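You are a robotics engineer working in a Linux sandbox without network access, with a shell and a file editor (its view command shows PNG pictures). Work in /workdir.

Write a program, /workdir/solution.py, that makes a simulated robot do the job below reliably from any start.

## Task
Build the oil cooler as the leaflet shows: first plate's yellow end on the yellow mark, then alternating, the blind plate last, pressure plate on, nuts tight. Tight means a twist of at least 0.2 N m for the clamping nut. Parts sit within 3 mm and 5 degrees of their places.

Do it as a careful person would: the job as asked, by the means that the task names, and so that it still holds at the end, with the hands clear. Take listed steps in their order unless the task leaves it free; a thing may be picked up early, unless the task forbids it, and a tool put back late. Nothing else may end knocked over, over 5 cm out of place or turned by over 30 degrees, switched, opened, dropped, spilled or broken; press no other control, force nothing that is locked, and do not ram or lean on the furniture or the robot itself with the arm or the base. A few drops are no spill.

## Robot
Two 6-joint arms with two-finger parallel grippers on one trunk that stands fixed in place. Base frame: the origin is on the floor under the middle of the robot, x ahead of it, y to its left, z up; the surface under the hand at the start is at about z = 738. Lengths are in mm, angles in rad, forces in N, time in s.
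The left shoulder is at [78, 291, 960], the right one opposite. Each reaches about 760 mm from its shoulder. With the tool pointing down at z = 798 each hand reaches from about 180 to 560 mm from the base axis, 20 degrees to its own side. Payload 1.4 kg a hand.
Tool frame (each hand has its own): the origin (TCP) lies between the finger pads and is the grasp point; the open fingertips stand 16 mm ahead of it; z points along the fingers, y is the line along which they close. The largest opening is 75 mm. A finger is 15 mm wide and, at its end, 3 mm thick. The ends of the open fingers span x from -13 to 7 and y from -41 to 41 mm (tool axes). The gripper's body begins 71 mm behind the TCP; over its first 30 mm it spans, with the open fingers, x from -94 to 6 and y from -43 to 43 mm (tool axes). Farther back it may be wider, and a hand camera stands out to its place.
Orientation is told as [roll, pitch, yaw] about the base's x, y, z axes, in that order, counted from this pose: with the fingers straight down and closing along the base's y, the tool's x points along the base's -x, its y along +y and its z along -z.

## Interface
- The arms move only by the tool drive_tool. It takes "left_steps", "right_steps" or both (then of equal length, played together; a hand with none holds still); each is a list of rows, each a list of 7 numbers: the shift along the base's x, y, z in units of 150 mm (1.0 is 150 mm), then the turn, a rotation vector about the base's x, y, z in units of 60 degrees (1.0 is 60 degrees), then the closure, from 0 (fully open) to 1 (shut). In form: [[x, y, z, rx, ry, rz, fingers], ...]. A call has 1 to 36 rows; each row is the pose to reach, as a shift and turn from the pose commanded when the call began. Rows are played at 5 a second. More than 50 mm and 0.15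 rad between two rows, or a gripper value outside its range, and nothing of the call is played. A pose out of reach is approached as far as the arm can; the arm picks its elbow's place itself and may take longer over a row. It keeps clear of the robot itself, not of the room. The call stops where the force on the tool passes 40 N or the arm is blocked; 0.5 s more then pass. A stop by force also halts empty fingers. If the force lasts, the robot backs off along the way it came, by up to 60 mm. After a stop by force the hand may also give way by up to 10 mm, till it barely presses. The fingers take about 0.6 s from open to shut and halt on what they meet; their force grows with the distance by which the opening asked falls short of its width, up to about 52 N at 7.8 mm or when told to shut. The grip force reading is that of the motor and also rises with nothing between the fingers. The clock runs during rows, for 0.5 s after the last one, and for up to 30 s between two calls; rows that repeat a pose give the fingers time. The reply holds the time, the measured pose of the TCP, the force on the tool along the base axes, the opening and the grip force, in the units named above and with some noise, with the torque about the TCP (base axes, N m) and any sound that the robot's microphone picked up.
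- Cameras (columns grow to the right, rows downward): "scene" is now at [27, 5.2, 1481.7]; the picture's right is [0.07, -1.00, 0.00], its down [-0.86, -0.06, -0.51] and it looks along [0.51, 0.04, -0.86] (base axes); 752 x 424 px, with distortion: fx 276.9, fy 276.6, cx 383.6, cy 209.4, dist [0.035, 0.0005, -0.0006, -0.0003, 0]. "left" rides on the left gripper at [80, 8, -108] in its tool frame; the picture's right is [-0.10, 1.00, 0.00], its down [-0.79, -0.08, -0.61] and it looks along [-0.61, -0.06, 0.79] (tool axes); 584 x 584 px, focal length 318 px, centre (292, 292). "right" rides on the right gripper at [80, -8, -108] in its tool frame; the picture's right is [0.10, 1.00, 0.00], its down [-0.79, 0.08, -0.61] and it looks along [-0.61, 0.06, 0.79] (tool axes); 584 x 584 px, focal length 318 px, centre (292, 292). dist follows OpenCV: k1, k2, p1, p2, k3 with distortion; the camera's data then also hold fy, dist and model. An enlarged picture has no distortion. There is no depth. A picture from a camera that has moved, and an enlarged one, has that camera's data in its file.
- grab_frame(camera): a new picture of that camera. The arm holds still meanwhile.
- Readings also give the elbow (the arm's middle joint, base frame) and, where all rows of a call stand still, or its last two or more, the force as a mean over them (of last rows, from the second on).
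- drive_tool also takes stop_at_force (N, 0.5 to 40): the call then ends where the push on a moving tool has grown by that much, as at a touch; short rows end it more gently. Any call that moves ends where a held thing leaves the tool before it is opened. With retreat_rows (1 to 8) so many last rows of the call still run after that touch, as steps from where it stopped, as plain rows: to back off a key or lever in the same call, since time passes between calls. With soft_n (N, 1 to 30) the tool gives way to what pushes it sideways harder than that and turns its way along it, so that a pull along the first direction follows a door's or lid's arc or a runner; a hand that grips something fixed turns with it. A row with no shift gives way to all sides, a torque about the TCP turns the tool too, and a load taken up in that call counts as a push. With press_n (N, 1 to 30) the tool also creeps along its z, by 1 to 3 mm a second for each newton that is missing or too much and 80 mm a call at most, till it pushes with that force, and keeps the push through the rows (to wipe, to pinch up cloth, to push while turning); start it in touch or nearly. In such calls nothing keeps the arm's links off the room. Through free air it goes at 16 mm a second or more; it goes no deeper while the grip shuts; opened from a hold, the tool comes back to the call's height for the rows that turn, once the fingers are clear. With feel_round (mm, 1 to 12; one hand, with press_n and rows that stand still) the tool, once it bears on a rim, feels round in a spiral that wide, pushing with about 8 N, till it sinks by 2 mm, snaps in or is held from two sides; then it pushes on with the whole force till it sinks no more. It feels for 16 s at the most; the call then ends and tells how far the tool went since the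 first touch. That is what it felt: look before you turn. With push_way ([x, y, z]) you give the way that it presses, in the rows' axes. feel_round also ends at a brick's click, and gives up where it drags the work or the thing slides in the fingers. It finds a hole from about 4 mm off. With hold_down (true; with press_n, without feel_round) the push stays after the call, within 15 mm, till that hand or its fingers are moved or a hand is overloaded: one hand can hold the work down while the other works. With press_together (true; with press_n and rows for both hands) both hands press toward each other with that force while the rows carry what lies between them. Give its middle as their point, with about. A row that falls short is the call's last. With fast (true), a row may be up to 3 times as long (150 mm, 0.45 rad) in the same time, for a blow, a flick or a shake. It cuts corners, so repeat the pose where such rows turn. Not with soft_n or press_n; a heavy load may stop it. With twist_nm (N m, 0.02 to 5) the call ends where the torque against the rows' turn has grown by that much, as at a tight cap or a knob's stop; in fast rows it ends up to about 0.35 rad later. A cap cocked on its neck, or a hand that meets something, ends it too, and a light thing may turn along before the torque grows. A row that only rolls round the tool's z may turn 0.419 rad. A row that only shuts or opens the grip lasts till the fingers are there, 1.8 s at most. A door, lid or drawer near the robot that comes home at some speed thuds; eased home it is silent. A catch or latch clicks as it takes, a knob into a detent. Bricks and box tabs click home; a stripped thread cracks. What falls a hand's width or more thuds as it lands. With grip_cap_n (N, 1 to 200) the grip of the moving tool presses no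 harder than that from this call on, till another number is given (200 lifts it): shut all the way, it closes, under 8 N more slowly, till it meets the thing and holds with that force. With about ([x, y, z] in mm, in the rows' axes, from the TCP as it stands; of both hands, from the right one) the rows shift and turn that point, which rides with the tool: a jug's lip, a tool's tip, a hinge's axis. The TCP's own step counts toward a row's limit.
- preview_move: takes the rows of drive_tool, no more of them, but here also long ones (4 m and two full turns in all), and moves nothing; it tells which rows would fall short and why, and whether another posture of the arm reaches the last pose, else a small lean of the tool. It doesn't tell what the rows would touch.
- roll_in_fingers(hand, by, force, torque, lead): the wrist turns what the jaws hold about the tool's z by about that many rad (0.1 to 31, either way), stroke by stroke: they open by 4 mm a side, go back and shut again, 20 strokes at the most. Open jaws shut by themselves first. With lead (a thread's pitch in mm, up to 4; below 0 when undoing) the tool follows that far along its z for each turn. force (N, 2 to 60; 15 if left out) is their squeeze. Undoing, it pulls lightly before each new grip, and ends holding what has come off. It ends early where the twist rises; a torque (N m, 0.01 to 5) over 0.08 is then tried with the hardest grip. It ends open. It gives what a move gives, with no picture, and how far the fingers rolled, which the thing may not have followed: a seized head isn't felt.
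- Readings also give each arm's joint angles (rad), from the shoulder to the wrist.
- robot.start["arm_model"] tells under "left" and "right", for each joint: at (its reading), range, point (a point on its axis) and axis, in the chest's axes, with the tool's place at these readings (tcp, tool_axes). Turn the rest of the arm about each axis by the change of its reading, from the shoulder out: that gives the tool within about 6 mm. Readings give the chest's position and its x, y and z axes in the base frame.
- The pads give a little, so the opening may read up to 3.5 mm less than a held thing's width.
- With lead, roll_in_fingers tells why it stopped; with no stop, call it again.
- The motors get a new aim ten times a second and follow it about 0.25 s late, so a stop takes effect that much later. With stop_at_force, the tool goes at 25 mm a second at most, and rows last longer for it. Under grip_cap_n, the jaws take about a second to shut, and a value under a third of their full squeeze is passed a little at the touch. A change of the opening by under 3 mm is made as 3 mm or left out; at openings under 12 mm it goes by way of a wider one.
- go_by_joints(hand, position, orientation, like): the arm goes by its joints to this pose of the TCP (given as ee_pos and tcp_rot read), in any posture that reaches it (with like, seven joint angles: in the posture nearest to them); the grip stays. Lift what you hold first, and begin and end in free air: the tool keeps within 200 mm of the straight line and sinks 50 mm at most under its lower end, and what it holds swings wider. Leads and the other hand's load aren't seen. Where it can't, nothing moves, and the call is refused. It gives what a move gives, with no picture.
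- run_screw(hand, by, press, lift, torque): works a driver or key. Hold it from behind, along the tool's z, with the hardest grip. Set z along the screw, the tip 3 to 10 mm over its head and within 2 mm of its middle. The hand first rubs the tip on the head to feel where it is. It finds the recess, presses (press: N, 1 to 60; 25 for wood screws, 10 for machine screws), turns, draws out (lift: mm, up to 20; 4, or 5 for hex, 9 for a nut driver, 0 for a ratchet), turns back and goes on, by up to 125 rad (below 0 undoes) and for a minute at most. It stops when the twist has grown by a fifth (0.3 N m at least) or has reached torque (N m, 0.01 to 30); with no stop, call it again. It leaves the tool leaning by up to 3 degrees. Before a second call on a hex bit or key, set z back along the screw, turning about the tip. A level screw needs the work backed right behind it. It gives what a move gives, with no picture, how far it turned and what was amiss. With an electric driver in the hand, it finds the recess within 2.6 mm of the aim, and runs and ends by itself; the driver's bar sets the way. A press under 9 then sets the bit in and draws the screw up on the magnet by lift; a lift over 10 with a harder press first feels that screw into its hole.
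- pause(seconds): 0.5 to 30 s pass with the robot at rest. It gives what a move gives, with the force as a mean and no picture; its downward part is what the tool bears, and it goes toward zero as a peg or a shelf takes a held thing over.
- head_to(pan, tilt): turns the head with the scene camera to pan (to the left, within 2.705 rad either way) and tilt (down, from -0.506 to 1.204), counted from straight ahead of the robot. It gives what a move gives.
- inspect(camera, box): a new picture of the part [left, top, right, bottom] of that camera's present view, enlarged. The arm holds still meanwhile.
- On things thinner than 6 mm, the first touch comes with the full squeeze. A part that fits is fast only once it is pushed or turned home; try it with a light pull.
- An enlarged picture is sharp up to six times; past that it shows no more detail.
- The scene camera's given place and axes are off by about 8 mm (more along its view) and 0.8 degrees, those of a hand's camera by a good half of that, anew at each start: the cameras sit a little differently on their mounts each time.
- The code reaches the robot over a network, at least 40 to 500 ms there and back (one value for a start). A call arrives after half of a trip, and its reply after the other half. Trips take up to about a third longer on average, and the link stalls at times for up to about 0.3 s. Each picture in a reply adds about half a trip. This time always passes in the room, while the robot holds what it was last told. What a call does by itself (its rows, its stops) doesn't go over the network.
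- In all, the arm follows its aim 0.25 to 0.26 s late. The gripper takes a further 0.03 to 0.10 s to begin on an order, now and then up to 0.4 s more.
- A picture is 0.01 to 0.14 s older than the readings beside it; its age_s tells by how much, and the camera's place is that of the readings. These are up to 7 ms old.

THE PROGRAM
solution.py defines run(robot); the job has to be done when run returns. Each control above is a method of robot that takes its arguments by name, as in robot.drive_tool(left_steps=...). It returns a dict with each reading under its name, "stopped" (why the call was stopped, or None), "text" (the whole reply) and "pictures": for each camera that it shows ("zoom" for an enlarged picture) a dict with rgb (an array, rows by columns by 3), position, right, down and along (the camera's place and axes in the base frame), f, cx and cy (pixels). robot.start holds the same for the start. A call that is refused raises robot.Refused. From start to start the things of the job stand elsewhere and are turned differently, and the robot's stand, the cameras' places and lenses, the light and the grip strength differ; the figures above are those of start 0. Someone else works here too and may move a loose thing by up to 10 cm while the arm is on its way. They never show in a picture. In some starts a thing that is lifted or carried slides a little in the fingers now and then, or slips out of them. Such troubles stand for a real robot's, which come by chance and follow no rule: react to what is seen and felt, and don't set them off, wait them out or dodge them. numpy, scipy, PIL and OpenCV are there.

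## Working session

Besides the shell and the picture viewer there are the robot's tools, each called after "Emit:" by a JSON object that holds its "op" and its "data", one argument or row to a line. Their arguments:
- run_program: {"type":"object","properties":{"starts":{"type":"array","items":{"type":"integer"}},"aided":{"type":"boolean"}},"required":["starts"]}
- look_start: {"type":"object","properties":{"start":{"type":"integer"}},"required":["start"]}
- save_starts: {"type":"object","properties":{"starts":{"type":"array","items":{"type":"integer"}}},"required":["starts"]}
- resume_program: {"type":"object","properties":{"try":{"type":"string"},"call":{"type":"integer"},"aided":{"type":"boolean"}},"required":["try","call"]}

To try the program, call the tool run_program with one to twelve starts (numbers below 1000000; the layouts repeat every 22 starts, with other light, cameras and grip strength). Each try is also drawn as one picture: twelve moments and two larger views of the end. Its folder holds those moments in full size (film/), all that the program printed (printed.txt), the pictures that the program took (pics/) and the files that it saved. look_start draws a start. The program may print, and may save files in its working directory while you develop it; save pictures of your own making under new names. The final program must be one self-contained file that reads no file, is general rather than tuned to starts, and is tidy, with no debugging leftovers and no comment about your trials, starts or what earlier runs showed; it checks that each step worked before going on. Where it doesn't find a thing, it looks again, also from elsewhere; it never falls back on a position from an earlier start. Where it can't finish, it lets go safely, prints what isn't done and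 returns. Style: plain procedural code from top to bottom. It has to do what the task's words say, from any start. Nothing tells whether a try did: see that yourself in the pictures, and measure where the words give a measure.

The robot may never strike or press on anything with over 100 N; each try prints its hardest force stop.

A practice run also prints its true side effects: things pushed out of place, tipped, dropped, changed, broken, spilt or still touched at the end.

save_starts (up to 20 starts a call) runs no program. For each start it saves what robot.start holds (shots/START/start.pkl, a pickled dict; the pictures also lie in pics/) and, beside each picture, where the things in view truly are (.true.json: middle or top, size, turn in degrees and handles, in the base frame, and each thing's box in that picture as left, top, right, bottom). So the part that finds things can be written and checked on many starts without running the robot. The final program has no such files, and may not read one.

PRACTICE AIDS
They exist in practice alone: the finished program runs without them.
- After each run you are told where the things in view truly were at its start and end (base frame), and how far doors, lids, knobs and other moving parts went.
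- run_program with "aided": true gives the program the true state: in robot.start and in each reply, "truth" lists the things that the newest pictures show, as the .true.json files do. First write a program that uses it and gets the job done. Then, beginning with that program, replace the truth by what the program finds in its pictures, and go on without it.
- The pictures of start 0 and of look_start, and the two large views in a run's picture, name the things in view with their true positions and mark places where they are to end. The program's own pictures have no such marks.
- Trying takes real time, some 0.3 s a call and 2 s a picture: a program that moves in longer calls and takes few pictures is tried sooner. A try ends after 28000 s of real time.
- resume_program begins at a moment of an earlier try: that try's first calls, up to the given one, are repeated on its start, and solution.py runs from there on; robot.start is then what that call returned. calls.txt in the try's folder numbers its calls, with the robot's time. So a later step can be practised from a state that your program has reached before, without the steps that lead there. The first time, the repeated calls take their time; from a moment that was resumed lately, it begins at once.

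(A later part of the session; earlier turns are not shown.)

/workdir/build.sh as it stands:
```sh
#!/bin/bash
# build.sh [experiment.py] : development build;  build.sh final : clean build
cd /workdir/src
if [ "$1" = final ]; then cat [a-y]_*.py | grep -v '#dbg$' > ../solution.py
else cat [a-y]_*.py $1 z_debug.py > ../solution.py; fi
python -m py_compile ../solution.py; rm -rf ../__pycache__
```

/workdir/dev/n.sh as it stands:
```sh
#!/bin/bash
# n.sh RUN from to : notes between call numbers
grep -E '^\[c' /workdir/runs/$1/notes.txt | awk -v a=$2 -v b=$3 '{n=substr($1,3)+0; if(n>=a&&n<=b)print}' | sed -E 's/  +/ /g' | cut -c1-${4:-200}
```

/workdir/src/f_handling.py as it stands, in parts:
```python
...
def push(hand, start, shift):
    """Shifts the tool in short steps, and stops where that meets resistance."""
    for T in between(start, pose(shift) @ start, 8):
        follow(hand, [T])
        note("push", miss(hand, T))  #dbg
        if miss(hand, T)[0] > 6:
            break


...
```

```bash
cd /workdir && dev/n.sh 040_start112 0 100 170 | grep -vE 'sighting|TRUE| base '; cat dev/e15.py
```

```text
[c11 p6 502s] SURVEY ((plate, (([641.75 184.59 760.14 -0.09 0.02 100.97], True))), (cover, (([373.63 80.71 752.89 -0.19 0.08 94.93], False))), (nut, (([ 413.19 -295.53 76
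[c11 p6 504s] PLAN plate [ 0. 0. 34.] [641.75 184.59 760.14 -0.09 0.02 100.97] left [ 105. 17.56 12.53 -168. 0. 180. ] [647.45 155.14 760.14 -0.09 0.02 100.97]
[c13 p7 508s] lying plate [-0.57 0.03 -1.03 -0.06 0.09 -0.11] 0.94
[c15 p8 510s] lying plate [-0.31 0.61 0.25 -0.02 -0.03 -0.06] 0.94
[c17 p8 511s] down [0.25 0.41 0.27] 43.06
[c18 p8 512s] push [4.27 0.43 0.4 ]
[c19 p8 513s] push [4.06 0.03 0.31]
[c20 p8 513s] push [3.73 0.8 0.35]
[c21 p8 514s] push [3.52 0.85 0.42]
[c29 p15 535s] SURVEY ((plate, (([649.29 163.37 760.47 -0.1 0. 103.39], True))), (cover, (([373.62 80.71 752.91 -0.18 0.08 94.93], False))), (nut, (([ 413.17 -295.51 760.
[c29 p15 536s] PLAN plate [ 0. 0. 34.] [649.29 163.37 760.47 -0.1 0. 103.39] left [ 94.82 17.96 4.84 -175.94 -9.98 179.3 ] [547.42 329.48 761.03 0. 0. 91.78]
[c31 p16 540s] lying plate [-1.67 0.65 -1.34 0.05 -0.2 -0.2 ] 0.94
[c33 p17 541s] lying plate [-0.09 -0.2 -0.35 0.03 -0.18 0.08] 0.94
[c35 p17 542s] down [0.98 0.85 0.17] 15.63
[c36 p17 544s] shut 22.30 23.54
[c38 p18 546s] held plate [ 1.52 -1.45 0.15 0.47 -0.21 -0.14] 0.93 22.30
[c38 p18 546s] low way True
[c40 p19 552s] held plate [ 0.05 0.06 -0.05 -0.39 0.11 -0.09] 0.93 22.30
[c43 p19 556s] PLAN plate [ 0. 0. 34.] [547.42 329.48 761.03 0. 0. 91.78] left [ 4.49 -0. 6.49 180. 26. -0. ] 
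[c51 p22 566s] lying plate [-0.44 2.37 -1.53 0.23 0.22 -0.03] 0.92
[c53 p23 567s] lying plate [ 0.58 -0.49 0.75 0.11 0.15 0.08] 0.89
[c60 p23 571s] down [0.94 1.23 0.13] 34.87
[c61 p23 573s] shut 56.90 58.00
[c63 p24 575s] held plate [ 0.31 -0.67 -0.92 0.41 -0.07 0.08] 0.86 56.90
[c65 p25 580s] held plate [-0.06 -0.01 -0.07 0.02 0.04 0. ] 0.87 56.90
[c66 p25 581s] hover [0.17 1.09 0.36] 29.57 0.00 0
[c68 p26 585s] held plate [ 0.02 -0.02 0.04 0.02 0. 0.01] 0.83 56.90
[c68 p26 585s] on pins 0.09 [ 0.5 0.8 -0.3 -0.05 -0.09 0.05]
[c69 p26 587s] low 4.53 [0.82 0.39 0.08]
[c73 p27 590s] SEATED? [-0.03 -0.89 -0.44 0.13 0.27 0.04] 0.84 0.42 (((533.00, 104.00, 830.00), -85.00, 0))
[c76 p27 594s] END 846.90

# practice only: lets parts fall during the lift, to exercise the recovery
_pick = pick
DROPS = dict(n=0, rng=None, studs=set())
def pick(hand, kind, part, grip):
    _pick(hand, kind, part, grip)
    rng = DROPS["rng"] = DROPS["rng"] or np.random.default_rng(int(abs(world["base"][0, 3]) * 1000))
    key = len(world["studs taken"]) if kind == "nut" else (kind, round(world["top"][1][2, 3]) if world["top"] else 0)
    if key in DROPS["studs"]: return
    DROPS["studs"].add(key)
    if rng.random() > dict(nut=1, plate=0.25, cover=0.6)[kind]: return
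    arm = arms[hand]; now = tool_pose(hand)
    follow(hand, between(now, within_reach(hand, raised(now, rng.uniform(30, 110)))))
    now = tool_pose(hand); arm["closure"] = max(0, 1 - (arm["opening"] + 5) / 75)
    follow(hand, [within_reach(hand, pose([*rng.normal(0, 8, 2), 25]) @ now)] * 2)
    set_fingers(hand, 0)
    raise Trouble("FORCED DROP " + kind)
def run_nut_down(stud): gap_under_nut(cooler_picture(), stud)
def tighten_nuts(attempt): pass
_survey = survey
def survey(by_hand=False):
    pics = _survey(by_hand); note("TRUE", truth("clamping nut"), [t for t in truth("plate") if t[2] > 1]); return pics
```

```bash
cd /workdir && sed -i 's/        if miss(hand, T)\[0\] > 6:/        if miss(hand, T)[0] > 8:/' src/f_handling.py; for r in 039_start115 039_start126; do grep -E 'PLAN|lying|TROUBLE' runs/$r/notes.txt | sed -E 's/  +/ /g' | grep -B2 -A1 'not where' | cut -c1-130; echo; done; cat dev/m.py; cat src/g_nuts.py
```

```text
[c497 p182 925s] PLAN cover [ 0. 0. 44.] [409.41 -1.32 754.24 -0.16 0.05 95.71] left [ 7.99 -0. 18.4 180. 45. -0. ] 
[c503 p185 936s] lying cover False 0.60
[c503 p185 936s] TROUBLE the cover is not where it was (((535.00, 15.00, 808.00), -86.00, 0), ((535.00, 16.00, 804.00), 94.00, 0),
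[c515 p193 981s] PLAN cover [ 0. 0. 44.] [369.65 -53.43 754.48 -0.18 0.04 99.69] left [ 7.99 -0. 18.4 180. 45. -0. ] 

[c772 p294 1677s] lying nut [ 0.4 5.04 2.24 -0.04 0.58 -2.36] 0.62
[c774 p295 1679s] lying nut False 0.60
[c774 p295 1679s] TROUBLE the nut is not where it was (((498.00, -162.00, 805.00), -90.00, 0), ((498.00, -161.00, 798.00), -90.00,
[c810 p321 1897s] PLAN nut [-52. 37. 60.] [592.55 399.4 754.95 173.64 60.05 0.79] left [ -10.26 0.66 -4.79 -180. -77.75 -3.65] [38
[c812 p322 1912s] lying nut False 0.60
[c812 p322 1912s] TROUBLE the nut is not where it was (((498.00, -162.00, 805.00), -90.00, 0), ((498.00, -161.00, 798.00), -90.00,
[c849 p349 2113s] PLAN nut [-52. 37. 60.] [388.06 118.7 756.72 55.96 82.04 150.49] right [ -8.72 1.01 -11.48 0. 52.45 -6.61] [ 329

# margins of runs
import re,glob,sys,numpy as np
def arr(s): return np.array(s.split(),float)
for d in sorted(sum([glob.glob('/workdir/runs/%s*'%r) for r in sys.argv[1:]],[])):
    try: N=open(d+'/notes.txt').read()
    except: continue
    def low(pat,n=2):
        v=sorted((float(m[1]),int(m[0])) for m in re.findall(r' p(\d+) \d+s\] '+pat,N));return ' '.join('%.2f(p%d)'%x for x in v[:n])
    print('==',d[14:],re.findall(r'\[c.*END.*',N),'hovers',N.count('] hover'),'nut at',N.count('] nut at'),'plans',N.count('] PLAN'),'downs',N.count('] down'),'lying',N.count('] lying'),'gaps',N.count('] GAP'),'sounds',N.count('SOUND'))
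    print('   base',low(r'base \[.*\] ([\d.]+)',3),'| lying',low(r'lying \w+ \[.*\] ([\d.]+)'),'| held',low(r'held \w+ \[.*\] ([\d.]+)'),'| seated',low(r'SEATED\? \[.*\] ([\d.]+)',1),'| view',low(r'view \w+ ([\d.]+)',1),'| fingers',low(r'fingers \w+ \[.*\] ([\d.]+)',1))
    B=np.array([arr(m) for m in re.findall(r'\] base \[(.*)\]',N)]);S=np.array([arr(m) for m in re.findall(r'SEATED\? \[(.*?)\]',N)])
    P=[(float(a),arr(b)) for a,b in re.findall(r'on pins ([\d.]+) \[(.*)\]',N)]
    if len(S): print('   base off',np.abs(B).max(0).round(1),'seat off',np.abs(S).max(0).round(1),'on pins moved',[round(a,1) for a,b in P])
    for l in re.findall(r'\[c.*(?:TROUBLE|Error)[^(]*',N): print('   ',l[:150])

# ---------------------------------------------------------------- the nuts

PITCH = 1.25
THREAD = 7.7                # how far a nut runs down its stud
NUT_OPENING = 40.0
SWEEP_STEP = 8 * DEG
TWIST = 0.3                 # N m: the 0.2 that make a nut tight, and the friction in the wrist


def nut_seat(stud, turn=0.0):
    return pose([*stud, COVER_TOP + NUT_HEIGHT], rz(turn))


def set_nut_on(hand, base, seats):
    """Lowers the held nut until the stud's tip has gone into it."""
    arm, on_tip = arms[hand], ON_TIPS["nut"]
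    _, seat, _ = seating(hand, "nut", arm["hold"], seats)

    def tool_at(height):
        return over_seat(base, seat, height) @ arm["hold"]

    travel(hand, within_reach(hand, tool_at(on_tip + 12)), carry_height("nut"))
    for _ in range(8):
        look_at_held(hand, "nut")
        with contextlib.suppress(Unseen):
            base = look_at_base(hand_picture(hand), base, world["top"])
        nut = inv(base) @ tool_pose(hand) @ inv(arm["hold"])
        note("nut at", nut[:3, 3] - [*seat[:2, 3], on_tip], truth("nut", tool_pose(hand)[:3, 3]))  #dbg
        if nut[2, 3] < on_tip - 3 and norm((nut - seat)[:2, 3]) < 4:
            let_go(hand)
            return
        if nut[2, 3] < on_tip + 6:
            move(hand, raised(tool_pose(hand), on_tip + 8 - nut[2, 3]))
        settle(hand, tool_at(on_tip + 4), (0.8, 2, 0.7))
        follow(hand, [tool_at(on_tip - depth) for depth in (0, 3, 6, 9)])
    raise Trouble("the nut does not go onto its stud")


def around_nut(stud, yaw, tilt):
    R = facing(yaw, tilt)
    return pose(apply(world["base"], [*stud, COVER_TOP + 9]) - R @ [1, 0, TIP], R)


def widest_sweep(stud):
    """The hand that can turn the nut on a stud the farthest in one stroke, and its poses along that stroke."""
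    best = None, []
    for tilt, hand in itertools.product(np.arange(-14, -39, -4) * DEG, SIDE):
        poses = [around_nut(stud, yaw, tilt) for yaw in np.arange(np.pi, -np.pi, -SWEEP_STEP)]
        for reached, stretch in itertools.groupby(poses, lambda T: spare_reach(hand, T) > 18):
            sweep = list(stretch)
            if reached and len(sweep) > len(best[1]) + 1:
                best = hand, sweep
    if len(best[1]) < 4:
        raise Trouble("no hand can turn the nut")
    return best


def approach_nut(stud, height):
    """Brings the open fingers around the nut on a stud; gives the hand and its poses along a stroke."""
    hand, sweep = widest_sweep(stud)
    nut, over = raised(world["base"] @ nut_seat(stud), height), raised(sweep[len(sweep) // 2], height + 26)
    make_ready(hand, NUT_OPENING)
    travel(hand, within_reach(hand, over), carry_height("nut"))
    seen = home_in(hand, nut, inv(nut) @ over, lambda near: look_at_lying(hand, "nut", near, 22))
    sweep = [pose((seen - nut)[:3, 3]) @ T for T in sweep]
    settle(hand, raised(sweep[len(sweep) // 2], height + 18), (2, 3, 1))
    move(hand, sweep[len(sweep) // 2], 8)
    return hand, sweep


def swing(hand, sweep, goal):
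    """Turns the open fingers about the nut, to the pose of the sweep with this number."""
    nearest = int(np.argmin([norm(gap(T, tool_pose(hand))[3:]) for T in sweep]))
    if nearest != goal:
        follow(hand, sweep[goal:nearest:2 * np.sign(nearest - goal)][::-1], fast=True)
    settle(hand, sweep[goal], (2, 2.5, 1), 3)


def turn_nut(hand, sweep, stops):
    """One clockwise stroke by these poses of the sweep, cut short once the nut has resisted three times.

    Tells how far it went, and the twist at each stop."""
    arm, twists = arms[hand], []
    swing(hand, sweep, stops[0])
    set_fingers(hand, 0)
    if not 22.5 < arm["opening"] < 28.5:
        raise Trouble("the fingers did not close on the nut")
    start = heading(tool_pose(hand))
    try:
        for first, last in itertools.pairwise(stops):
            follow(hand, sweep[first + 1:last + 1])
            twists.append(arm["torque"][2])
            if sum(twist > TWIST for twist in twists) == 3:
                break
    except Trouble as stop:
        if "left the tool" not in str(stop):        # which is how fingers that skid over the knurl are reported
            raise
    turned = (start - heading(tool_pose(hand)) + 1) % (2 * np.pi) - 1
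    note("stroke", turned / DEG, np.array(twists), DBG["last"][hand + "_grasp_force"])  #dbg
    set_fingers(hand, NUT_OPENING)
    return turned, twists


def gap_under_nut(pic, stud):
    """How far the nut on a stud stands over the cover: where the line of sight to it meets the stud's axis."""
    seat = look_at_base(pic, world["base"], world["top"]) @ nut_seat(stud)
    T, quality = max((find_nut(pic, raised(seat, height), 3) for height in (0, 4, 8)), key=lambda nut: nut[1])
    eye, nut = apply(inv(seat), [pic["pose"][:3, 3], T[:3, 3]])
    sight = (nut - eye) / norm((nut - eye)[:2])
    on_axis = nut - sight * (nut[:2] @ sight[:2])
    note("GAP", on_axis, quality, truth("nut", seat[:3, 3]))  #dbg
    if quality < 0.6 or norm(on_axis[:2]) > 4:
        raise Trouble("the nut is not seen on its stud")
    return on_axis[2]


def run_nut_down(stud):
    """Turns a nut down until it is about to touch the cover."""
    before = [np.inf] * 3
    while (height := gap_under_nut(cooler_picture(), stud)) > 1.5:
        if height > before[-3] - 0.5:
            raise Trouble("the nut does not run down its stud")
        before.append(height)
        hand, sweep = approach_nut(stud, height)
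        to_go = min(height, THREAD) / PITCH * 2 * np.pi
        for _ in range(40):
            turned, twists = turn_nut(hand, sweep, (0, min(int(to_go / SWEEP_STEP), len(sweep) - 1)))
            to_go -= turned
            if max(twists, default=TWIST) > 0.8 * TWIST or to_go < 3 * SWEEP_STEP:
                break


def tighten_nut(stud):
    """Turns a nut until it keeps resisting; tells whether it was tight already."""
    (hand, sweep), twists = approach_nut(stud, 0), []
    for _ in range(20):
        twists += turn_nut(hand, sweep, range(max(0, len(sweep) // 2 - 7), len(sweep), 2)[:8])[1]
        if sum(twist > TWIST for twist in twists[-6:]) >= 3:
            return max(twists[:2]) > TWIST
    raise Trouble("the nut does not get tight")
```

```bash
cd /workdir && ./build.sh && rm -f runs/03[0-8]*/state_1[0-6].pkl runs/039_*/state_[2-8].pkl && df -h /workdir | tail -1
```

```text
/dev/vda        252G  7.2G   75G   9% /
```

Emit:
{"op": "run_program", "data": {
  "starts": [200,201,202,203,204,205,206,207,208,209,210,211]
}}

```text
start 200: the program ran to its end; ended at 1576 s after 1036 calls; force stops 0; side effects: none; picture: runs/041_start200/film.png
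truly, at the start (base frame, mm): channel plate middle [374.0, 325.0, 760.0], turned -88.0 degrees; channel plate middle [462.0, 327.0, 760.0], turned -88.0 degrees; channel plate middle [550.0, 330.0, 760.0], turned -88.0 degrees; channel plate middle [638.0, 332.0, 760.0], turned -88.0 degrees; channel plate middle [393.0, -157.0, 760.0], turned -80.0 degrees; channel plate middle [480.0, -141.0, 760.0], turned -80.0 degrees; channel plate middle [566.0, -125.0, 760.0], turned -80.0 degrees; channel plate middle [653.0, -109.0, 760.0], turned -80.0 degrees; blind plate middle [647.0, 119.0, 760.0], turned -80.0 degrees; pressure plate middle [376.0, 81.0, 761.0], turned -85.0 degrees; clamping nut middle [433.0, 477.0, 752.0], turned 38.0 degrees; clamping nut middle [494.0, 499.0, 752.0], turned -89.0 degrees; clamping nut middle [414.0, -295.0, 752.0], turned -110.0 degrees; clamping nut middle [525.0, -319.0, 752.0], turned -86.0 degrees; distance tube middle [518.0, -377.0, 826.0], turned -85.0 degrees; drive shaft middle [523.0, -435.0, 831.0], turned -85.0 degrees
truly, at the end (base frame, mm): channel plate middle [533.0, 106.0, 802.0], turned 95.0 degrees; channel plate middle [533.0, 105.0, 798.0], turned -85.0 degrees; pressure plate middle [532.0, 105.0, 849.0], turned -85.0 degrees; clamping nut middle [574.0, 56.0, 848.0], turned -8.0 degrees; clamping nut middle [565.0, 160.0, 848.0], turned -129.0 degrees; clamping nut middle [491.0, 153.0, 848.0], turned -133.0 degrees; clamping nut middle [500.0, 50.0, 848.0], turned -72.0 degrees; retaining cap middle [435.0, -531.0, 752.0], turned -85.0 degrees; bronze bush middle [440.0, -661.0, 759.0], turned -85.0 degrees; filter candle middle [508.0, -577.0, 816.0], turned -85.0 degrees; distance tube middle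 [529.0, -493.0, 826.0], turned -85.0 degrees; filter candle middle [513.0, -633.0, 816.0], turned -85.0 degrees; drive shaft middle [523.0, -435.0, 831.0], turned -85.0 degrees; distance tube middle [518.0, -377.0, 826.0], turned -85.0 degrees; filter candle middle [564.0, -572.0, 816.0], turned -85.0 degrees; shaft holder middle [523.0, -435.0, 772.0], turned -85.0 degrees

start 201: the program ran to its end; ended at 2569 s after 1055 calls; force stops 0; side effects: none; picture: runs/041_start201/film.png
truly, at the start (base frame, mm): channel plate middle [303.0, 372.0, 755.0], turned -85.0 degrees; channel plate middle [391.0, 380.0, 755.0], turned -85.0 degrees; channel plate middle [479.0, 387.0, 755.0], turned -85.0 degrees; channel plate middle [567.0, 394.0, 755.0], turned -85.0 degrees; channel plate middle [354.0, -138.0, 755.0], turned -85.0 degrees; channel plate middle [442.0, -130.0, 755.0], turned -85.0 degrees; channel plate middle [529.0, -122.0, 755.0], turned -85.0 degrees; channel plate middle [617.0, -114.0, 755.0], turned -85.0 degrees; blind plate middle [592.0, 168.0, 755.0], turned -84.0 degrees; pressure plate middle [340.0, 140.0, 756.0], turned -86.0 degrees; clamping nut middle [390.0, 506.0, 747.0], turned -86.0 degrees; clamping nut middle [531.0, 533.0, 747.0], turned -83.0 degrees; clamping nut middle [551.0, -292.0, 747.0], turned -116.0 degrees; clamping nut middle [648.0, -261.0, 747.0], turned -104.0 degrees; drive shaft middle [494.0, -407.0, 825.0], turned -84.0 degrees; distance tube middle [487.0, -349.0, 821.0], turned -84.0 degrees
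truly, at the end (base frame, mm): channel plate middle [492.0, 134.0, 805.0], turned 96.0 degrees; channel plate middle [492.0, 133.0, 797.0], turned 96.0 degrees; channel plate middle [492.0, 133.0, 793.0], turned -84.0 degrees; channel plate middle [490.0, 132.0, 801.0], turned -84.0 degrees; channel plate middle [492.0, 133.0, 808.0], turned -84.0 degrees; pressure plate middle [491.0, 134.0, 843.0], turned -84.0 degrees; clamping nut middle [522.0, 189.0, 843.0], turned -21.0 degrees; clamping nut middle [534.0, 86.0, 843.0], turned -37.0 degrees; clamping nut middle [577.0, -347.0, 747.0], turned -117.0 degrees; clamping nut middle [648.0, -261.0, 747.0], turned -104.0 degrees; retaining cap middle [407.0, -505.0, 746.0], turned -84.0 degrees; bronze bush middle [415.0, -635.0, 753.0], turned -84.0 degrees; filter candle middle [481.0, -549.0, 810.0], turned -84.0 degrees; filter candle middle [487.0, -604.0, 810.0], turned -84.0 degrees; distance tube middle [500.0, -464.0, 821.0], turned -84.0 degrees; drive shaft middle [494.0, -407.0, 825.0], turned -84.0 degrees
Looking again: the nut is not where it was.
Looking again: no nut was found that a hand can get at.
Looking again: no nut was found that a hand can get at.
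Looking again: no nut was found that a hand can get at.
Looking again: no nut was found that a hand can get at.
Looking again: no nut was found that a hand can get at.
Looking again: no nut was found that a hand can get at.
Looking again: no nut was found that a hand can get at.
Looking again: no nut was found that a hand can get at.
Looking again: no nut was found that a hand can get at.
Looking again: no nut was found that a hand can get at.
Stopped: the step failed ten times. Not done: nut 3, nut 4, tightening the nuts.

start 202: the program ran to its end; ended at 1634 s after 996 calls; force stops 0; side effects: none; picture: runs/041_start202/film.png
truly, at the start (base frame, mm): channel plate middle [379.0, 280.0, 752.0], turned -94.0 degrees; channel plate middle [467.0, 274.0, 752.0], turned -94.0 degrees; channel plate middle [555.0, 268.0, 752.0], turned -94.0 degrees; channel plate middle [642.0, 262.0, 752.0], turned -94.0 degrees; channel plate middle [371.0, -210.0, 752.0], turned -93.0 degrees; channel plate middle [458.0, -214.0, 752.0], turned -93.0 degrees; channel plate middle [546.0, -219.0, 752.0], turned -93.0 degrees; channel plate middle [634.0, -224.0, 752.0], turned -93.0 degrees; blind plate middle [625.0, 6.0, 752.0], turned -94.0 degrees; pressure plate middle [380.0, 27.0, 753.0], turned -93.0 degrees; clamping nut middle [503.0, 405.0, 744.0], turned -104.0 degrees; clamping nut middle [571.0, 408.0, 744.0], turned -92.0 degrees; clamping nut middle [447.0, -345.0, 744.0], turned -145.0 degrees; clamping nut middle [519.0, -411.0, 744.0], turned -67.0 degrees; plate rest middle [502.0, -217.0, 743.0], turned -93.0 degrees; plate rest middle [511.0, 271.0, 743.0], turned -94.0 degrees
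truly, at the end (base frame, mm): channel plate middle [516.0, 21.0, 798.0], turned -93.0 degrees; channel plate middle [517.0, 21.0, 790.0], turned -93.0 degrees; channel plate middle [516.0, 20.0, 794.0], turned 87.0 degrees; channel plate middle [517.0, 21.0, 810.0], turned 87.0 degrees; channel plate middle [517.0, 21.0, 802.0], turned 87.0 degrees; channel plate middle [517.0, 21.0, 806.0], turned -93.0 degrees; channel plate middle [517.0, 21.0, 814.0], turned -93.0 degrees; pressure plate middle [516.0, 20.0, 841.0], turned -93.0 degrees; clamping nut middle [556.0, 71.0, 840.0], turned 171.0 degrees; clamping nut middle [482.0, 75.0, 839.0], turned 156.0 degrees; clamping nut middle [551.0, -33.0, 840.0], turned -161.0 degrees; clamping nut middle [477.0, -29.0, 839.0], turned -107.0 degrees; retaining cap middle [332.0, -596.0, 743.0], turned -93.0 degrees; distance tube middle [430.0, -571.0, 818.0], turned -93.0 degrees; drive shaft middle [433.0, -513.0, 822.0], turned -93.0 degrees; filter candle middle [398.0, -651.0, 807.0], turned -93.0 degrees

start 203: the program ran to its end; ended at 1739 s after 1069 calls; force stops 0; side effects: none; picture: runs/041_start203/film.png
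truly, at the start (base frame, mm): channel plate middle [375.0, 261.0, 762.0], turned -90.0 degrees; channel plate middle [463.0, 261.0, 762.0], turned -90.0 degrees; channel plate middle [551.0, 261.0, 762.0], turned -90.0 degrees; channel plate middle [639.0, 261.0, 762.0], turned -90.0 degrees; channel plate middle [393.0, -241.0, 762.0], turned -84.0 degrees; channel plate middle [481.0, -231.0, 762.0], turned -84.0 degrees; channel plate middle [568.0, -222.0, 762.0], turned -84.0 degrees; channel plate middle [656.0, -212.0, 762.0], turned -84.0 degrees; blind plate middle [657.0, 43.0, 762.0], turned -92.0 degrees; pressure plate middle [410.0, -1.0, 763.0], turned -84.0 degrees; clamping nut middle [425.0, 398.0, 754.0], turned -89.0 degrees; clamping nut middle [535.0, 411.0, 754.0], turned -70.0 degrees; clamping nut middle [453.0, -398.0, 754.0], turned 126.0 degrees; clamping nut middle [566.0, -414.0, 754.0], turned -78.0 degrees; plate rest middle [525.0, -226.0, 753.0], turned -84.0 degrees; plate rest middle [507.0, 261.0, 753.0], turned -90.0 degrees
truly, at the end (base frame, mm): channel plate middle [535.0, 15.0, 808.0], turned -86.0 degrees; channel plate middle [535.0, 16.0, 804.0], turned 94.0 degrees; channel plate middle [535.0, 15.0, 800.0], turned -86.0 degrees; channel plate middle [535.0, 15.0, 824.0], turned -86.0 degrees; channel plate middle [534.0, 17.0, 816.0], turned -87.0 degrees; channel plate middle [535.0, 17.0, 812.0], turned 94.0 degrees; channel plate middle [535.0, 17.0, 820.0], turned 94.0 degrees; pressure plate middle [534.0, 15.0, 851.0], turned -86.0 degrees; clamping nut middle [568.0, 70.0, 850.0], turned -153.0 degrees; clamping nut middle [574.0, -34.0, 850.0], turned -121.0 degrees; clamping nut middle [494.0, 65.0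, 850.0], turned 111.0 degrees; clamping nut middle [500.0, -38.0, 850.0], turned -76.0 degrees; retaining cap middle [420.0, -618.0, 754.0], turned -86.0 degrees; distance tube middle [508.0, -466.0, 829.0], turned -86.0 degrees; drive shaft middle [512.0, -524.0, 833.0], turned -86.0 degrees; distance tube middle [515.0, -582.0, 829.0], turned -86.0 degrees
Looking again: the nut is not where it was.

start 204: the program ran to its end; ended at 1714 s after 1047 calls; force stops 0; side effects: none; picture: runs/041_start204/film.png
truly, at the start (base frame, mm): channel plate middle [356.0, 295.0, 756.0], turned -87.0 degrees; channel plate middle [444.0, 300.0, 756.0], turned -87.0 degrees; channel plate middle [532.0, 304.0, 756.0], turned -87.0 degrees; channel plate middle [620.0, 309.0, 756.0], turned -87.0 degrees; channel plate middle [388.0, -201.0, 756.0], turned -82.0 degrees; channel plate middle [475.0, -189.0, 756.0], turned -82.0 degrees; channel plate middle [562.0, -178.0, 756.0], turned -82.0 degrees; channel plate middle [649.0, -166.0, 756.0], turned -82.0 degrees; blind plate middle [647.0, 70.0, 756.0], turned -96.0 degrees; pressure plate middle [381.0, 42.0, 757.0], turned -86.0 degrees; clamping nut middle [409.0, 437.0, 748.0], turned -80.0 degrees; clamping nut middle [525.0, 436.0, 748.0], turned -77.0 degrees; clamping nut middle [491.0, -353.0, 748.0], turned -70.0 degrees; clamping nut middle [631.0, -357.0, 748.0], turned -163.0 degrees; distance tube middle [489.0, -435.0, 823.0], turned -88.0 degrees; drive shaft middle [491.0, -493.0, 827.0], turned -88.0 degrees
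truly, at the end (base frame, mm): channel plate middle [533.0, 44.0, 802.0], turned -88.0 degrees; channel plate middle [533.0, 46.0, 798.0], turned 92.0 degrees; channel plate middle [533.0, 46.0, 794.0], turned -88.0 degrees; channel plate middle [531.0, 46.0, 818.0], turned -88.0 degrees; channel plate middle [532.0, 45.0, 810.0], turned -88.0 degrees; channel plate middle [532.0, 46.0, 806.0], turned 91.0 degrees; channel plate middle [533.0, 44.0, 814.0], turned 92.0 degrees; pressure plate middle [531.0, 45.0, 845.0], turned -88.0 degrees; clamping nut middle [567.0, 99.0, 844.0], turned -142.0 degrees; clamping nut middle [570.0, -5.0, 844.0], turned -156.0 degrees; clamping nut middle [493.0, 96.0, 844.0], turned -81.0 degrees; clamping nut middle [496.0, -8.0, 844.0], turned 164.0 degrees; retaining cap middle [397.0, -584.0, 748.0], turned -88.0 degrees; filter candle middle [467.0, -634.0, 812.0], turned -88.0 degrees; distance tube middle [493.0, -551.0, 823.0], turned -88.0 degrees; drive shaft middle [491.0, -493.0, 827.0], turned -88.0 degrees

start 205: the program ran to its end; ended at 1647 s after 1019 calls; force stops 0; side effects: none; picture: runs/041_start205/film.png
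truly, at the start (base frame, mm): channel plate middle [370.0, 253.0, 747.0], turned -87.0 degrees; channel plate middle [458.0, 258.0, 747.0], turned -87.0 degrees; channel plate middle [546.0, 263.0, 747.0], turned -87.0 degrees; channel plate middle [634.0, 268.0, 747.0], turned -87.0 degrees; channel plate middle [420.0, -246.0, 747.0], turned -86.0 degrees; channel plate middle [507.0, -239.0, 747.0], turned -86.0 degrees; channel plate middle [595.0, -233.0, 747.0], turned -86.0 degrees; channel plate middle [683.0, -226.0, 747.0], turned -86.0 degrees; blind plate middle [658.0, 39.0, 747.0], turned -96.0 degrees; pressure plate middle [405.0, 13.0, 748.0], turned -85.0 degrees; clamping nut middle [343.0, 383.0, 739.0], turned -111.0 degrees; clamping nut middle [511.0, 400.0, 739.0], turned -83.0 degrees; clamping nut middle [410.0, -378.0, 739.0], turned -118.0 degrees; clamping nut middle [465.0, -396.0, 739.0], turned -114.0 degrees; distance tube middle [507.0, -479.0, 813.0], turned -87.0 degrees; drive shaft middle [510.0, -537.0, 818.0], turned -87.0 degrees
truly, at the end (base frame, mm): channel plate middle [538.0, 2.0, 801.0], turned -87.0 degrees; channel plate middle [536.0, 2.0, 793.0], turned -87.0 degrees; channel plate middle [536.0, 2.0, 785.0], turned -87.0 degrees; channel plate middle [538.0, 2.0, 809.0], turned -87.0 degrees; channel plate middle [538.0, 3.0, 797.0], turned 93.0 degrees; channel plate middle [537.0, 2.0, 789.0], turned 93.0 degrees; channel plate middle [538.0, 3.0, 805.0], turned 93.0 degrees; pressure plate middle [537.0, 2.0, 836.0], turned -87.0 degrees; clamping nut middle [497.0, 52.0, 835.0], turned 130.0 degrees; clamping nut middle [571.0, 56.0, 835.0], turned -159.0 degrees; clamping nut middle [577.0, -47.0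, 835.0], turned -83.0 degrees; clamping nut middle [503.0, -51.0, 835.0], turned -147.0 degrees; retaining cap middle [418.0, -630.0, 739.0], turned -87.0 degrees; distance tube middle [507.0, -479.0, 813.0], turned -87.0 degrees; drive shaft middle [510.0, -537.0, 818.0], turned -87.0 degrees; distance tube middle [513.0, -595.0, 813.0], turned -87.0 degrees

start 206: the program ran to its end; ended at 1444 s after 880 calls; force stops 0; side effects: none; picture: runs/041_start206/film.png
truly, at the start (base frame, mm): channel plate middle [339.0, 302.0, 748.0], turned -88.0 degrees; channel plate middle [427.0, 305.0, 748.0], turned -88.0 degrees; channel plate middle [515.0, 307.0, 748.0], turned -88.0 degrees; channel plate middle [603.0, 310.0, 748.0], turned -88.0 degrees; channel plate middle [366.0, -187.0, 748.0], turned -84.0 degrees; channel plate middle [453.0, -178.0, 748.0], turned -84.0 degrees; channel plate middle [541.0, -169.0, 748.0], turned -84.0 degrees; channel plate middle [628.0, -160.0, 748.0], turned -84.0 degrees; blind plate middle [628.0, 98.0, 748.0], turned -93.0 degrees; pressure plate middle [362.0, 48.0, 749.0], turned -89.0 degrees; clamping nut middle [348.0, 459.0, 740.0], turned -64.0 degrees; clamping nut middle [435.0, 443.0, 740.0], turned -65.0 degrees; clamping nut middle [406.0, -324.0, 740.0], turned -59.0 degrees; clamping nut middle [491.0, -331.0, 740.0], turned -123.0 degrees; distance tube middle [477.0, -402.0, 814.0], turned -85.0 degrees; drive shaft middle [482.0, -460.0, 818.0], turned -85.0 degrees
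truly, at the end (base frame, mm): channel plate middle [497.0, 80.0, 794.0], turned -85.0 degrees; channel plate middle [497.0, 80.0, 790.0], turned 95.0 degrees; channel plate middle [496.0, 81.0, 786.0], turned -85.0 degrees; channel plate middle [497.0, 80.0, 797.0], turned 95.0 degrees; channel plate middle [497.0, 80.0, 801.0], turned -86.0 degrees; channel plate middle [496.0, 79.0, 805.0], turned 95.0 degrees; channel plate middle [497.0, 79.0, 809.0], turned -85.0 degrees; pressure plate middle [496.0, 79.0, 836.0], turned -85.0 degrees; clamping nut middle [529.0, 135.0, 835.0], turned -126.0 degrees; clamping nut middle [537.0, 31.0, 835.0], turned -125.0 degrees; clamping nut middle [463.0, 25.0, 835.0], turned -85.0 degrees; clamping nut middle [455.0, 129.0, 835.0], turned -134.0 degrees; retaining cap middle [392.0, -556.0, 739.0], turned -85.0 degrees; filter candle middle [465.0, -602.0, 803.0], turned -85.0 degrees; distance tube middle [487.0, -518.0, 814.0], turned -85.0 degrees; drive shaft middle [482.0, -460.0, 818.0], turned -85.0 degrees
Looking again: the left arm was stopped: stopped in row 4 (left hand): the held thing left the tool; the commanded pose is now the measured one.

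start 207: the program ran to its end; ended at 1956 s after 1106 calls; force stops 0; side effects: none; picture: runs/041_start207/film.png
truly, at the start (base frame, mm): channel plate middle [368.0, 287.0, 757.0], turned -82.0 degrees; channel plate middle [455.0, 300.0, 757.0], turned -82.0 degrees; channel plate middle [542.0, 313.0, 757.0], turned -82.0 degrees; channel plate middle [629.0, 326.0, 757.0], turned -82.0 degrees; channel plate middle [393.0, -190.0, 757.0], turned -90.0 degrees; channel plate middle [481.0, -189.0, 757.0], turned -90.0 degrees; channel plate middle [569.0, -189.0, 757.0], turned -90.0 degrees; channel plate middle [657.0, -188.0, 757.0], turned -90.0 degrees; blind plate middle [644.0, 70.0, 757.0], turned -73.0 degrees; pressure plate middle [393.0, 43.0, 758.0], turned -89.0 degrees; clamping nut middle [426.0, 425.0, 749.0], turned -91.0 degrees; clamping nut middle [469.0, 455.0, 749.0], turned -89.0 degrees; clamping nut middle [493.0, -326.0, 749.0], turned -66.0 degrees; clamping nut middle [557.0, -348.0, 749.0], turned -70.0 degrees; distance tube middle [505.0, -416.0, 823.0], turned -86.0 degrees; drive shaft middle [509.0, -473.0, 828.0], turned -86.0 degrees
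truly, at the end (base frame, mm): channel plate middle [525.0, 67.0, 803.0], turned -85.0 degrees; channel plate middle [524.0, 65.0, 795.0], turned -86.0 degrees; channel plate middle [525.0, 66.0, 799.0], turned 95.0 degrees; channel plate middle [525.0, 65.0, 819.0], turned -86.0 degrees; channel plate middle [525.0, 66.0, 811.0], turned -86.0 degrees; channel plate middle [524.0, 67.0, 807.0], turned 95.0 degrees; channel plate middle [525.0, 67.0, 815.0], turned 94.0 degrees; pressure plate middle [525.0, 66.0, 846.0], turned -86.0 degrees; clamping nut middle [492.0, 12.0, 845.0], turned 64.0 degrees; clamping nut middle [565.0, 17.0, 845.0], turned -166.0 degrees; clamping nut middle [557.0, 121.0, 845.0], turned -85.0 degrees; clamping nut middle [484.0, 115.0, 845.0], turned -87.0 degrees; retaining cap middle [419.0, -569.0, 749.0], turned -86.0 degrees; filter candle middle [492.0, -615.0, 813.0], turned -86.0 degrees; distance tube middle [513.0, -531.0, 823.0], turned -86.0 degrees; drive shaft middle [509.0, -473.0, 828.0], turned -86.0 degrees
Looking again: the left arm was stopped: stopped in row 6 (left hand): the held thing left the tool; the commanded pose is now the measured one.
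Looking again: no nut was found that a hand can get at.

start 208: the program ran to its end; ended at 1897 s after 998 calls; force stops 0; side effects: none; picture: runs/041_start208/film.png
truly, at the start (base frame, mm): channel plate middle [364.0, 341.0, 751.0], turned -83.0 degrees; channel plate middle [451.0, 353.0, 751.0], turned -83.0 degrees; channel plate middle [538.0, 364.0, 751.0], turned -83.0 degrees; channel plate middle [626.0, 375.0, 751.0], turned -83.0 degrees; channel plate middle [380.0, -140.0, 751.0], turned -84.0 degrees; channel plate middle [467.0, -130.0, 751.0], turned -84.0 degrees; channel plate middle [555.0, -120.0, 751.0], turned -84.0 degrees; channel plate middle [642.0, -111.0, 751.0], turned -84.0 degrees; blind plate middle [642.0, 105.0, 751.0], turned -93.0 degrees; pressure plate middle [371.0, 96.0, 752.0], turned -87.0 degrees; clamping nut middle [422.0, 500.0, 743.0], turned -106.0 degrees; clamping nut middle [489.0, 495.0, 743.0], turned -73.0 degrees; clamping nut middle [465.0, -293.0, 743.0], turned -151.0 degrees; clamping nut middle [529.0, -262.0, 743.0], turned -81.0 degrees; plate rest middle [511.0, -125.0, 742.0], turned -84.0 degrees; plate rest middle [495.0, 358.0, 742.0], turned -83.0 degrees
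truly, at the end (base frame, mm): channel plate middle [514.0, 132.0, 789.0], turned -85.0 degrees; channel plate middle [514.0, 131.0, 793.0], turned 95.0 degrees; pressure plate middle [514.0, 131.0, 840.0], turned -86.0 degrees; clamping nut middle [547.0, 186.0, 839.0], turned -144.0 degrees; clamping nut middle [556.0, 83.0, 839.0], turned -114.0 degrees; clamping nut middle [482.0, 77.0, 839.0], turned -152.0 degrees; clamping nut middle [473.0, 180.0, 839.0], turned -138.0 degrees; retaining cap middle [412.0, -504.0, 743.0], turned -85.0 degrees; bronze bush middle [416.0, -634.0, 750.0], turned -85.0 degrees; filter candle middle [485.0, -550.0, 807.0], turned -85.0 degrees; filter candle middle [489.0, -606.0, 807.0], turned -85.0 degrees; distance tube middle [506.0, -466.0, 817.0], turned -85.0 degrees; drive shaft middle [501.0, -408.0, 822.0], turned -85.0 degrees; distance tube middle [496.0, -351.0, 817.0], turned -85.0 degrees; filter candle middle [540.0, -546.0, 807.0], turned -85.0 degrees; filter candle middle [545.0, -601.0, 807.0], turned -85.0 degrees

start 209: the program ran to its end; ended at 1620 s after 920 calls; force stops 0; side effects: none; picture: runs/041_start209/film.png
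truly, at the start (base frame, mm): channel plate middle [367.0, 207.0, 762.0], turned -89.0 degrees; channel plate middle [455.0, 209.0, 762.0], turned -89.0 degrees; channel plate middle [543.0, 210.0, 762.0], turned -89.0 degrees; channel plate middle [631.0, 212.0, 762.0], turned -89.0 degrees; channel plate middle [350.0, -260.0, 762.0], turned -85.0 degrees; channel plate middle [438.0, -252.0, 762.0], turned -85.0 degrees; channel plate middle [525.0, -244.0, 762.0], turned -85.0 degrees; channel plate middle [613.0, -236.0, 762.0], turned -85.0 degrees; blind plate middle [626.0, -9.0, 762.0], turned -94.0 degrees; pressure plate middle [371.0, -30.0, 763.0], turned -87.0 degrees; clamping nut middle [443.0, 350.0, 754.0], turned -2.0 degrees; clamping nut middle [584.0, 371.0, 754.0], turned -75.0 degrees; clamping nut middle [389.0, -396.0, 754.0], turned -75.0 degrees; clamping nut middle [594.0, -403.0, 754.0], turned -69.0 degrees; plate rest middle [482.0, -248.0, 753.0], turned -85.0 degrees; scrap tray middle [552.0, 583.0, 761.0], turned -90.0 degrees
truly, at the end (base frame, mm): channel plate middle [512.0, -12.0, 820.0], turned 90.0 degrees; channel plate middle [511.0, -13.0, 816.0], turned -90.0 degrees; channel plate middle [513.0, -12.0, 808.0], turned -90.0 degrees; channel plate middle [513.0, -12.0, 812.0], turned 90.0 degrees; channel plate middle [512.0, -11.0, 804.0], turned 90.0 degrees; channel plate middle [513.0, -12.0, 800.0], turned -90.0 degrees; pressure plate middle [511.0, -12.0, 850.0], turned -90.0 degrees; clamping nut middle [549.0, 40.0, 849.0], turned -52.0 degrees; clamping nut middle [475.0, 40.0, 849.0], turned 156.0 degrees; clamping nut middle [475.0, -64.0, 849.0], turned -113.0 degrees; clamping nut middle [549.0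, -64.0, 849.0], turned -36.0 degrees; distance tube middle [453.0, -491.0, 828.0], turned -90.0 degrees; retaining cap middle [356.0, -636.0, 753.0], turned -90.0 degrees; drive shaft middle [453.0, -549.0, 832.0], turned -90.0 degrees; distance tube middle [453.0, -607.0, 828.0], turned -90.0 degrees; filter candle middle [425.0, -688.0, 817.0], turned -90.0 degrees

start 210: the program ran to its end; ended at 1809 s after 1149 calls; force stops 0; side effects: none; picture: runs/041_start210/film.png
truly, at the start (base frame, mm): channel plate middle [351.0, 294.0, 754.0], turned -86.0 degrees; channel plate middle [439.0, 300.0, 754.0], turned -86.0 degrees; channel plate middle [527.0, 306.0, 754.0], turned -86.0 degrees; channel plate middle [615.0, 312.0, 754.0], turned -86.0 degrees; channel plate middle [390.0, -173.0, 754.0], turned -94.0 degrees; channel plate middle [478.0, -180.0, 754.0], turned -94.0 degrees; channel plate middle [566.0, -187.0, 754.0], turned -94.0 degrees; channel plate middle [653.0, -193.0, 754.0], turned -94.0 degrees; blind plate middle [644.0, 65.0, 754.0], turned -82.0 degrees; pressure plate middle [377.0, 53.0, 755.0], turned -91.0 degrees; clamping nut middle [445.0, 446.0, 746.0], turned 69.0 degrees; clamping nut middle [546.0, 462.0, 746.0], turned -102.0 degrees; clamping nut middle [412.0, -314.0, 746.0], turned 178.0 degrees; clamping nut middle [682.0, -325.0, 746.0], turned -97.0 degrees; distance tube middle [481.0, -414.0, 820.0], turned -88.0 degrees; drive shaft middle [483.0, -472.0, 824.0], turned -88.0 degrees
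truly, at the end (base frame, mm): channel plate middle [526.0, 66.0, 800.0], turned -89.0 degrees; channel plate middle [525.0, 66.0, 796.0], turned 92.0 degrees; channel plate middle [525.0, 68.0, 792.0], turned -88.0 degrees; channel plate middle [526.0, 66.0, 815.0], turned -88.0 degrees; channel plate middle [525.0, 66.0, 804.0], turned 91.0 degrees; channel plate middle [526.0, 67.0, 808.0], turned -88.0 degrees; channel plate middle [525.0, 66.0, 811.0], turned 91.0 degrees; pressure plate middle [525.0, 66.0, 842.0], turned -89.0 degrees; clamping nut middle [563.0, 16.0, 841.0], turned 7.0 degrees; clamping nut middle [561.0, 120.0, 841.0], turned -153.0 degrees; clamping nut middle [487.0, 118.0, 841.0], turned 122.0 degrees; clamping nut middle [489.0, 14.0, 841.0], turned 82.0 degrees; retaining cap middle [389.0, -562.0, 745.0], turned -88.0 degrees; filter candle middle [459.0, -612.0, 809.0], turned -88.0 degrees; distance tube middle [485.0, -530.0, 820.0], turned -88.0 degrees; drive shaft middle [483.0, -472.0, 824.0], turned -88.0 degrees
Looking again: the right arm was stopped: stopped in row 7 (right hand): the held thing left the tool; the commanded pose is now the measured one.

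start 211: the program ran to its end; ended at 1761 s after 908 calls; force stops 0; side effects: none; picture: runs/041_start211/film.png
truly, at the start (base frame, mm): channel plate middle [364.0, 285.0, 752.0], turned -87.0 degrees; channel plate middle [452.0, 290.0, 752.0], turned -87.0 degrees; channel plate middle [540.0, 295.0, 752.0], turned -87.0 degrees; channel plate middle [627.0, 301.0, 752.0], turned -87.0 degrees; channel plate middle [339.0, -192.0, 752.0], turned -83.0 degrees; channel plate middle [427.0, -181.0, 752.0], turned -83.0 degrees; channel plate middle [514.0, -171.0, 752.0], turned -83.0 degrees; channel plate middle [602.0, -160.0, 752.0], turned -83.0 degrees; blind plate middle [637.0, 85.0, 752.0], turned -87.0 degrees; pressure plate middle [357.0, 59.0, 753.0], turned -90.0 degrees; clamping nut middle [372.0, 455.0, 744.0], turned -64.0 degrees; clamping nut middle [555.0, 450.0, 744.0], turned -64.0 degrees; clamping nut middle [438.0, -324.0, 744.0], turned -84.0 degrees; clamping nut middle [537.0, -324.0, 744.0], turned 18.0 degrees; distance tube middle [434.0, -409.0, 818.0], turned -91.0 degrees; drive shaft middle [434.0, -467.0, 822.0], turned -91.0 degrees
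truly, at the end (base frame, mm): channel plate middle [496.0, 70.0, 798.0], turned -90.0 degrees; channel plate middle [495.0, 68.0, 790.0], turned -91.0 degrees; channel plate middle [497.0, 69.0, 794.0], turned 90.0 degrees; channel plate middle [497.0, 68.0, 806.0], turned -91.0 degrees; channel plate middle [497.0, 70.0, 810.0], turned 90.0 degrees; pressure plate middle [496.0, 68.0, 840.0], turned -90.0 degrees; clamping nut middle [533.0, 121.0, 840.0], turned -132.0 degrees; clamping nut middle [532.0, 17.0, 840.0], turned -126.0 degrees; clamping nut middle [458.0, 18.0, 839.0], turned -109.0 degrees; clamping nut middle [459.0, 122.0, 839.0], turned -4.0 degrees; filter candle middle [404.0, -607.0, 807.0], turned -91.0 degrees; retaining cap middle [336.0, -554.0, 743.0], turned -91.0 degrees; distance tube middle [433.0, -525.0, 818.0], turned -91.0 degrees; drive shaft middle [434.0, -467.0, 822.0], turned -91.0 degrees; filter candle middle [404.0, -663.0, 807.0], turned -91.0 degrees; bronze bush middle [328.0, -684.0, 750.0], turned -91.0 degrees
```

```bash
cd /workdir && grep -E 'PLAN nut|TROUBLE|SURVEY|CHECKPOINT 1[1-6]' runs/041_start201/notes.txt | sed -E 's/  +/ /g; s/\(plate, .*\(nut/(nut/' | cut -c1-250 | head -16; echo; grep -E 'PLAN nut|TROUBLE|SURVEY' runs/041_start207/notes.txt | sed -E 's/  +/ /g; s/\(plate, .*\(nut/(nut/' | cut -c1-250 | tail -9
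```

```text
[c65 p42 318s] SURVEY ((nut, (([ 550.12 -293.12 753.73 -0.09 0.11 -0. ], False), ([528.92 530.02 756.84 -0.05 0.09 -18.11], False)))) ()
[c426 p138 767s] CHECKPOINT 11
[c426 p138 768s] PLAN nut [-52. -37. 60.] [528.92 530.02 756.84 -0.05 0.09 -18.11] left [ -2.6 -2.6 2.78 -180. 22. -135. ] 
[c553 p150 959s] CHECKPOINT 12
[c553 p150 972s] PLAN nut [ 52. -37. 60.] [ 550.12 -293.12 753.73 -0.09 0.11 -0. ] right [ -2.22 0. 3.14 180. 15. 180. ] [ 395.36 -134.32 755.02 0. 0. 0. ]
[c555 p151 980s] TROUBLE the nut is not where it was ()
[c585 p177 1112s] SURVEY ((nut, (([389.13 504.08 756.9 0.15 -0.05 -94.7 ], False)))) ((-52.00, -37.00))
[c585 p177 1114s] PLAN nut [ 52. -37. 60.] [389.13 504.08 756.9 0.15 -0.05 -94.7 ] left [ 1.11 -1.92 3.14 180. 15. -60. ] 
[c665 p189 1270s] CHECKPOINT 13
[c665 p189 1278s] TROUBLE no nut was found that a hand can get at ()
[c711 p228 1583s] SURVEY ((nut, (([731.42 140.86 757.04 -0.64 46.28 1.94], False), ([728.18 119.56 756.6 -1.55 54.38 -0.37], False)))) ((52.00, -37.00), (-52.00, -37.00))
[c711 p228 1663s] TROUBLE no nut was found that a hand can get at ()
[c751 p261 1926s] SURVEY ((nut, (([727.56 118.84 756.75 -3.19 51.41 -0.3 ], False), ([514.63 672.77 747.15 163.54 55.33 77.01], False)))) ((-52.00, -37.00), (52.00, -37.00))
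[c751 p261 1992s] TROUBLE no nut was found that a hand can get at ()
[c794 p297 2286s] SURVEY ((nut, (([731.36 140.84 757.09 -0.43 46.31 2.05], False), ([727.51 120.28 756.68 -1.73 54.67 -0.48], False)))) ((52.00, -37.00), (-52.00, -37.00))
[c794 p297 2352s] TROUBLE no nut was found that a hand can get at ()

[c455 p151 821s] SURVEY ((nut, (([ 557.33 -348.63 756.21 0.07 0.12 0. ], False), ([466.76 454.63 756.21 -0.19 0.13 0. ], False), ([ 493.29 -327.08 755.88 0.07 0.11 0.01], False)))) ()
[c455 p151 822s] PLAN nut [-52. -37. 60.] [466.76 454.63 756.21 -0.19 0.13 0. ] left [ -5.84 -1.57 1.76 -180. 34. -165. ] 
[c588 p163 1111s] PLAN nut [ 52. -37. 60.] [ 493.29 -327.08 755.88 0.07 0.11 0.01] right [ -2.22 0. 3.14 180. 15. 180. ] [ 436.08 -190.29 757.28 0. 0. 0. ]
[c626 p185 1214s] SURVEY ((nut, (([ 557.23 -348.56 756.35 0.13 0.02 0. ], False), ([ 440.01 -188.27 755.98 -0.02 -0.02 0. ], False)))) ((-52.00, -37.00))
[c626 p185 1215s] PLAN nut [ 52. -37. 60.] [ 440.01 -188.27 755.98 -0.02 -0.02 0. ] left [ -5.05 5.05 1.07 180. 40. 135. ] 
[c733 p197 1411s] PLAN nut [52. 37. 60.] [ 557.23 -348.56 756.35 0.13 0.02 0. ] right [ -7.14 0. 1.07 180. 40. 180. ] 
[c810 p209 1545s] TROUBLE no nut was found that a hand can get at ()
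[c838 p230 1694s] SURVEY ((nut, (([413.84 374.1 757.72 -16.52 57.99 84. ], False)))) ((-52.00, -37.00), (52.00, 37.00), (52.00, -37.00))
[c838 p230 1695s] PLAN nut [-52. 37. 60.] [413.84 374.1 757.72 -16.52 57.99 84. ] left [ -3.68 0. 2.78 180. 22. 180. ] 
```

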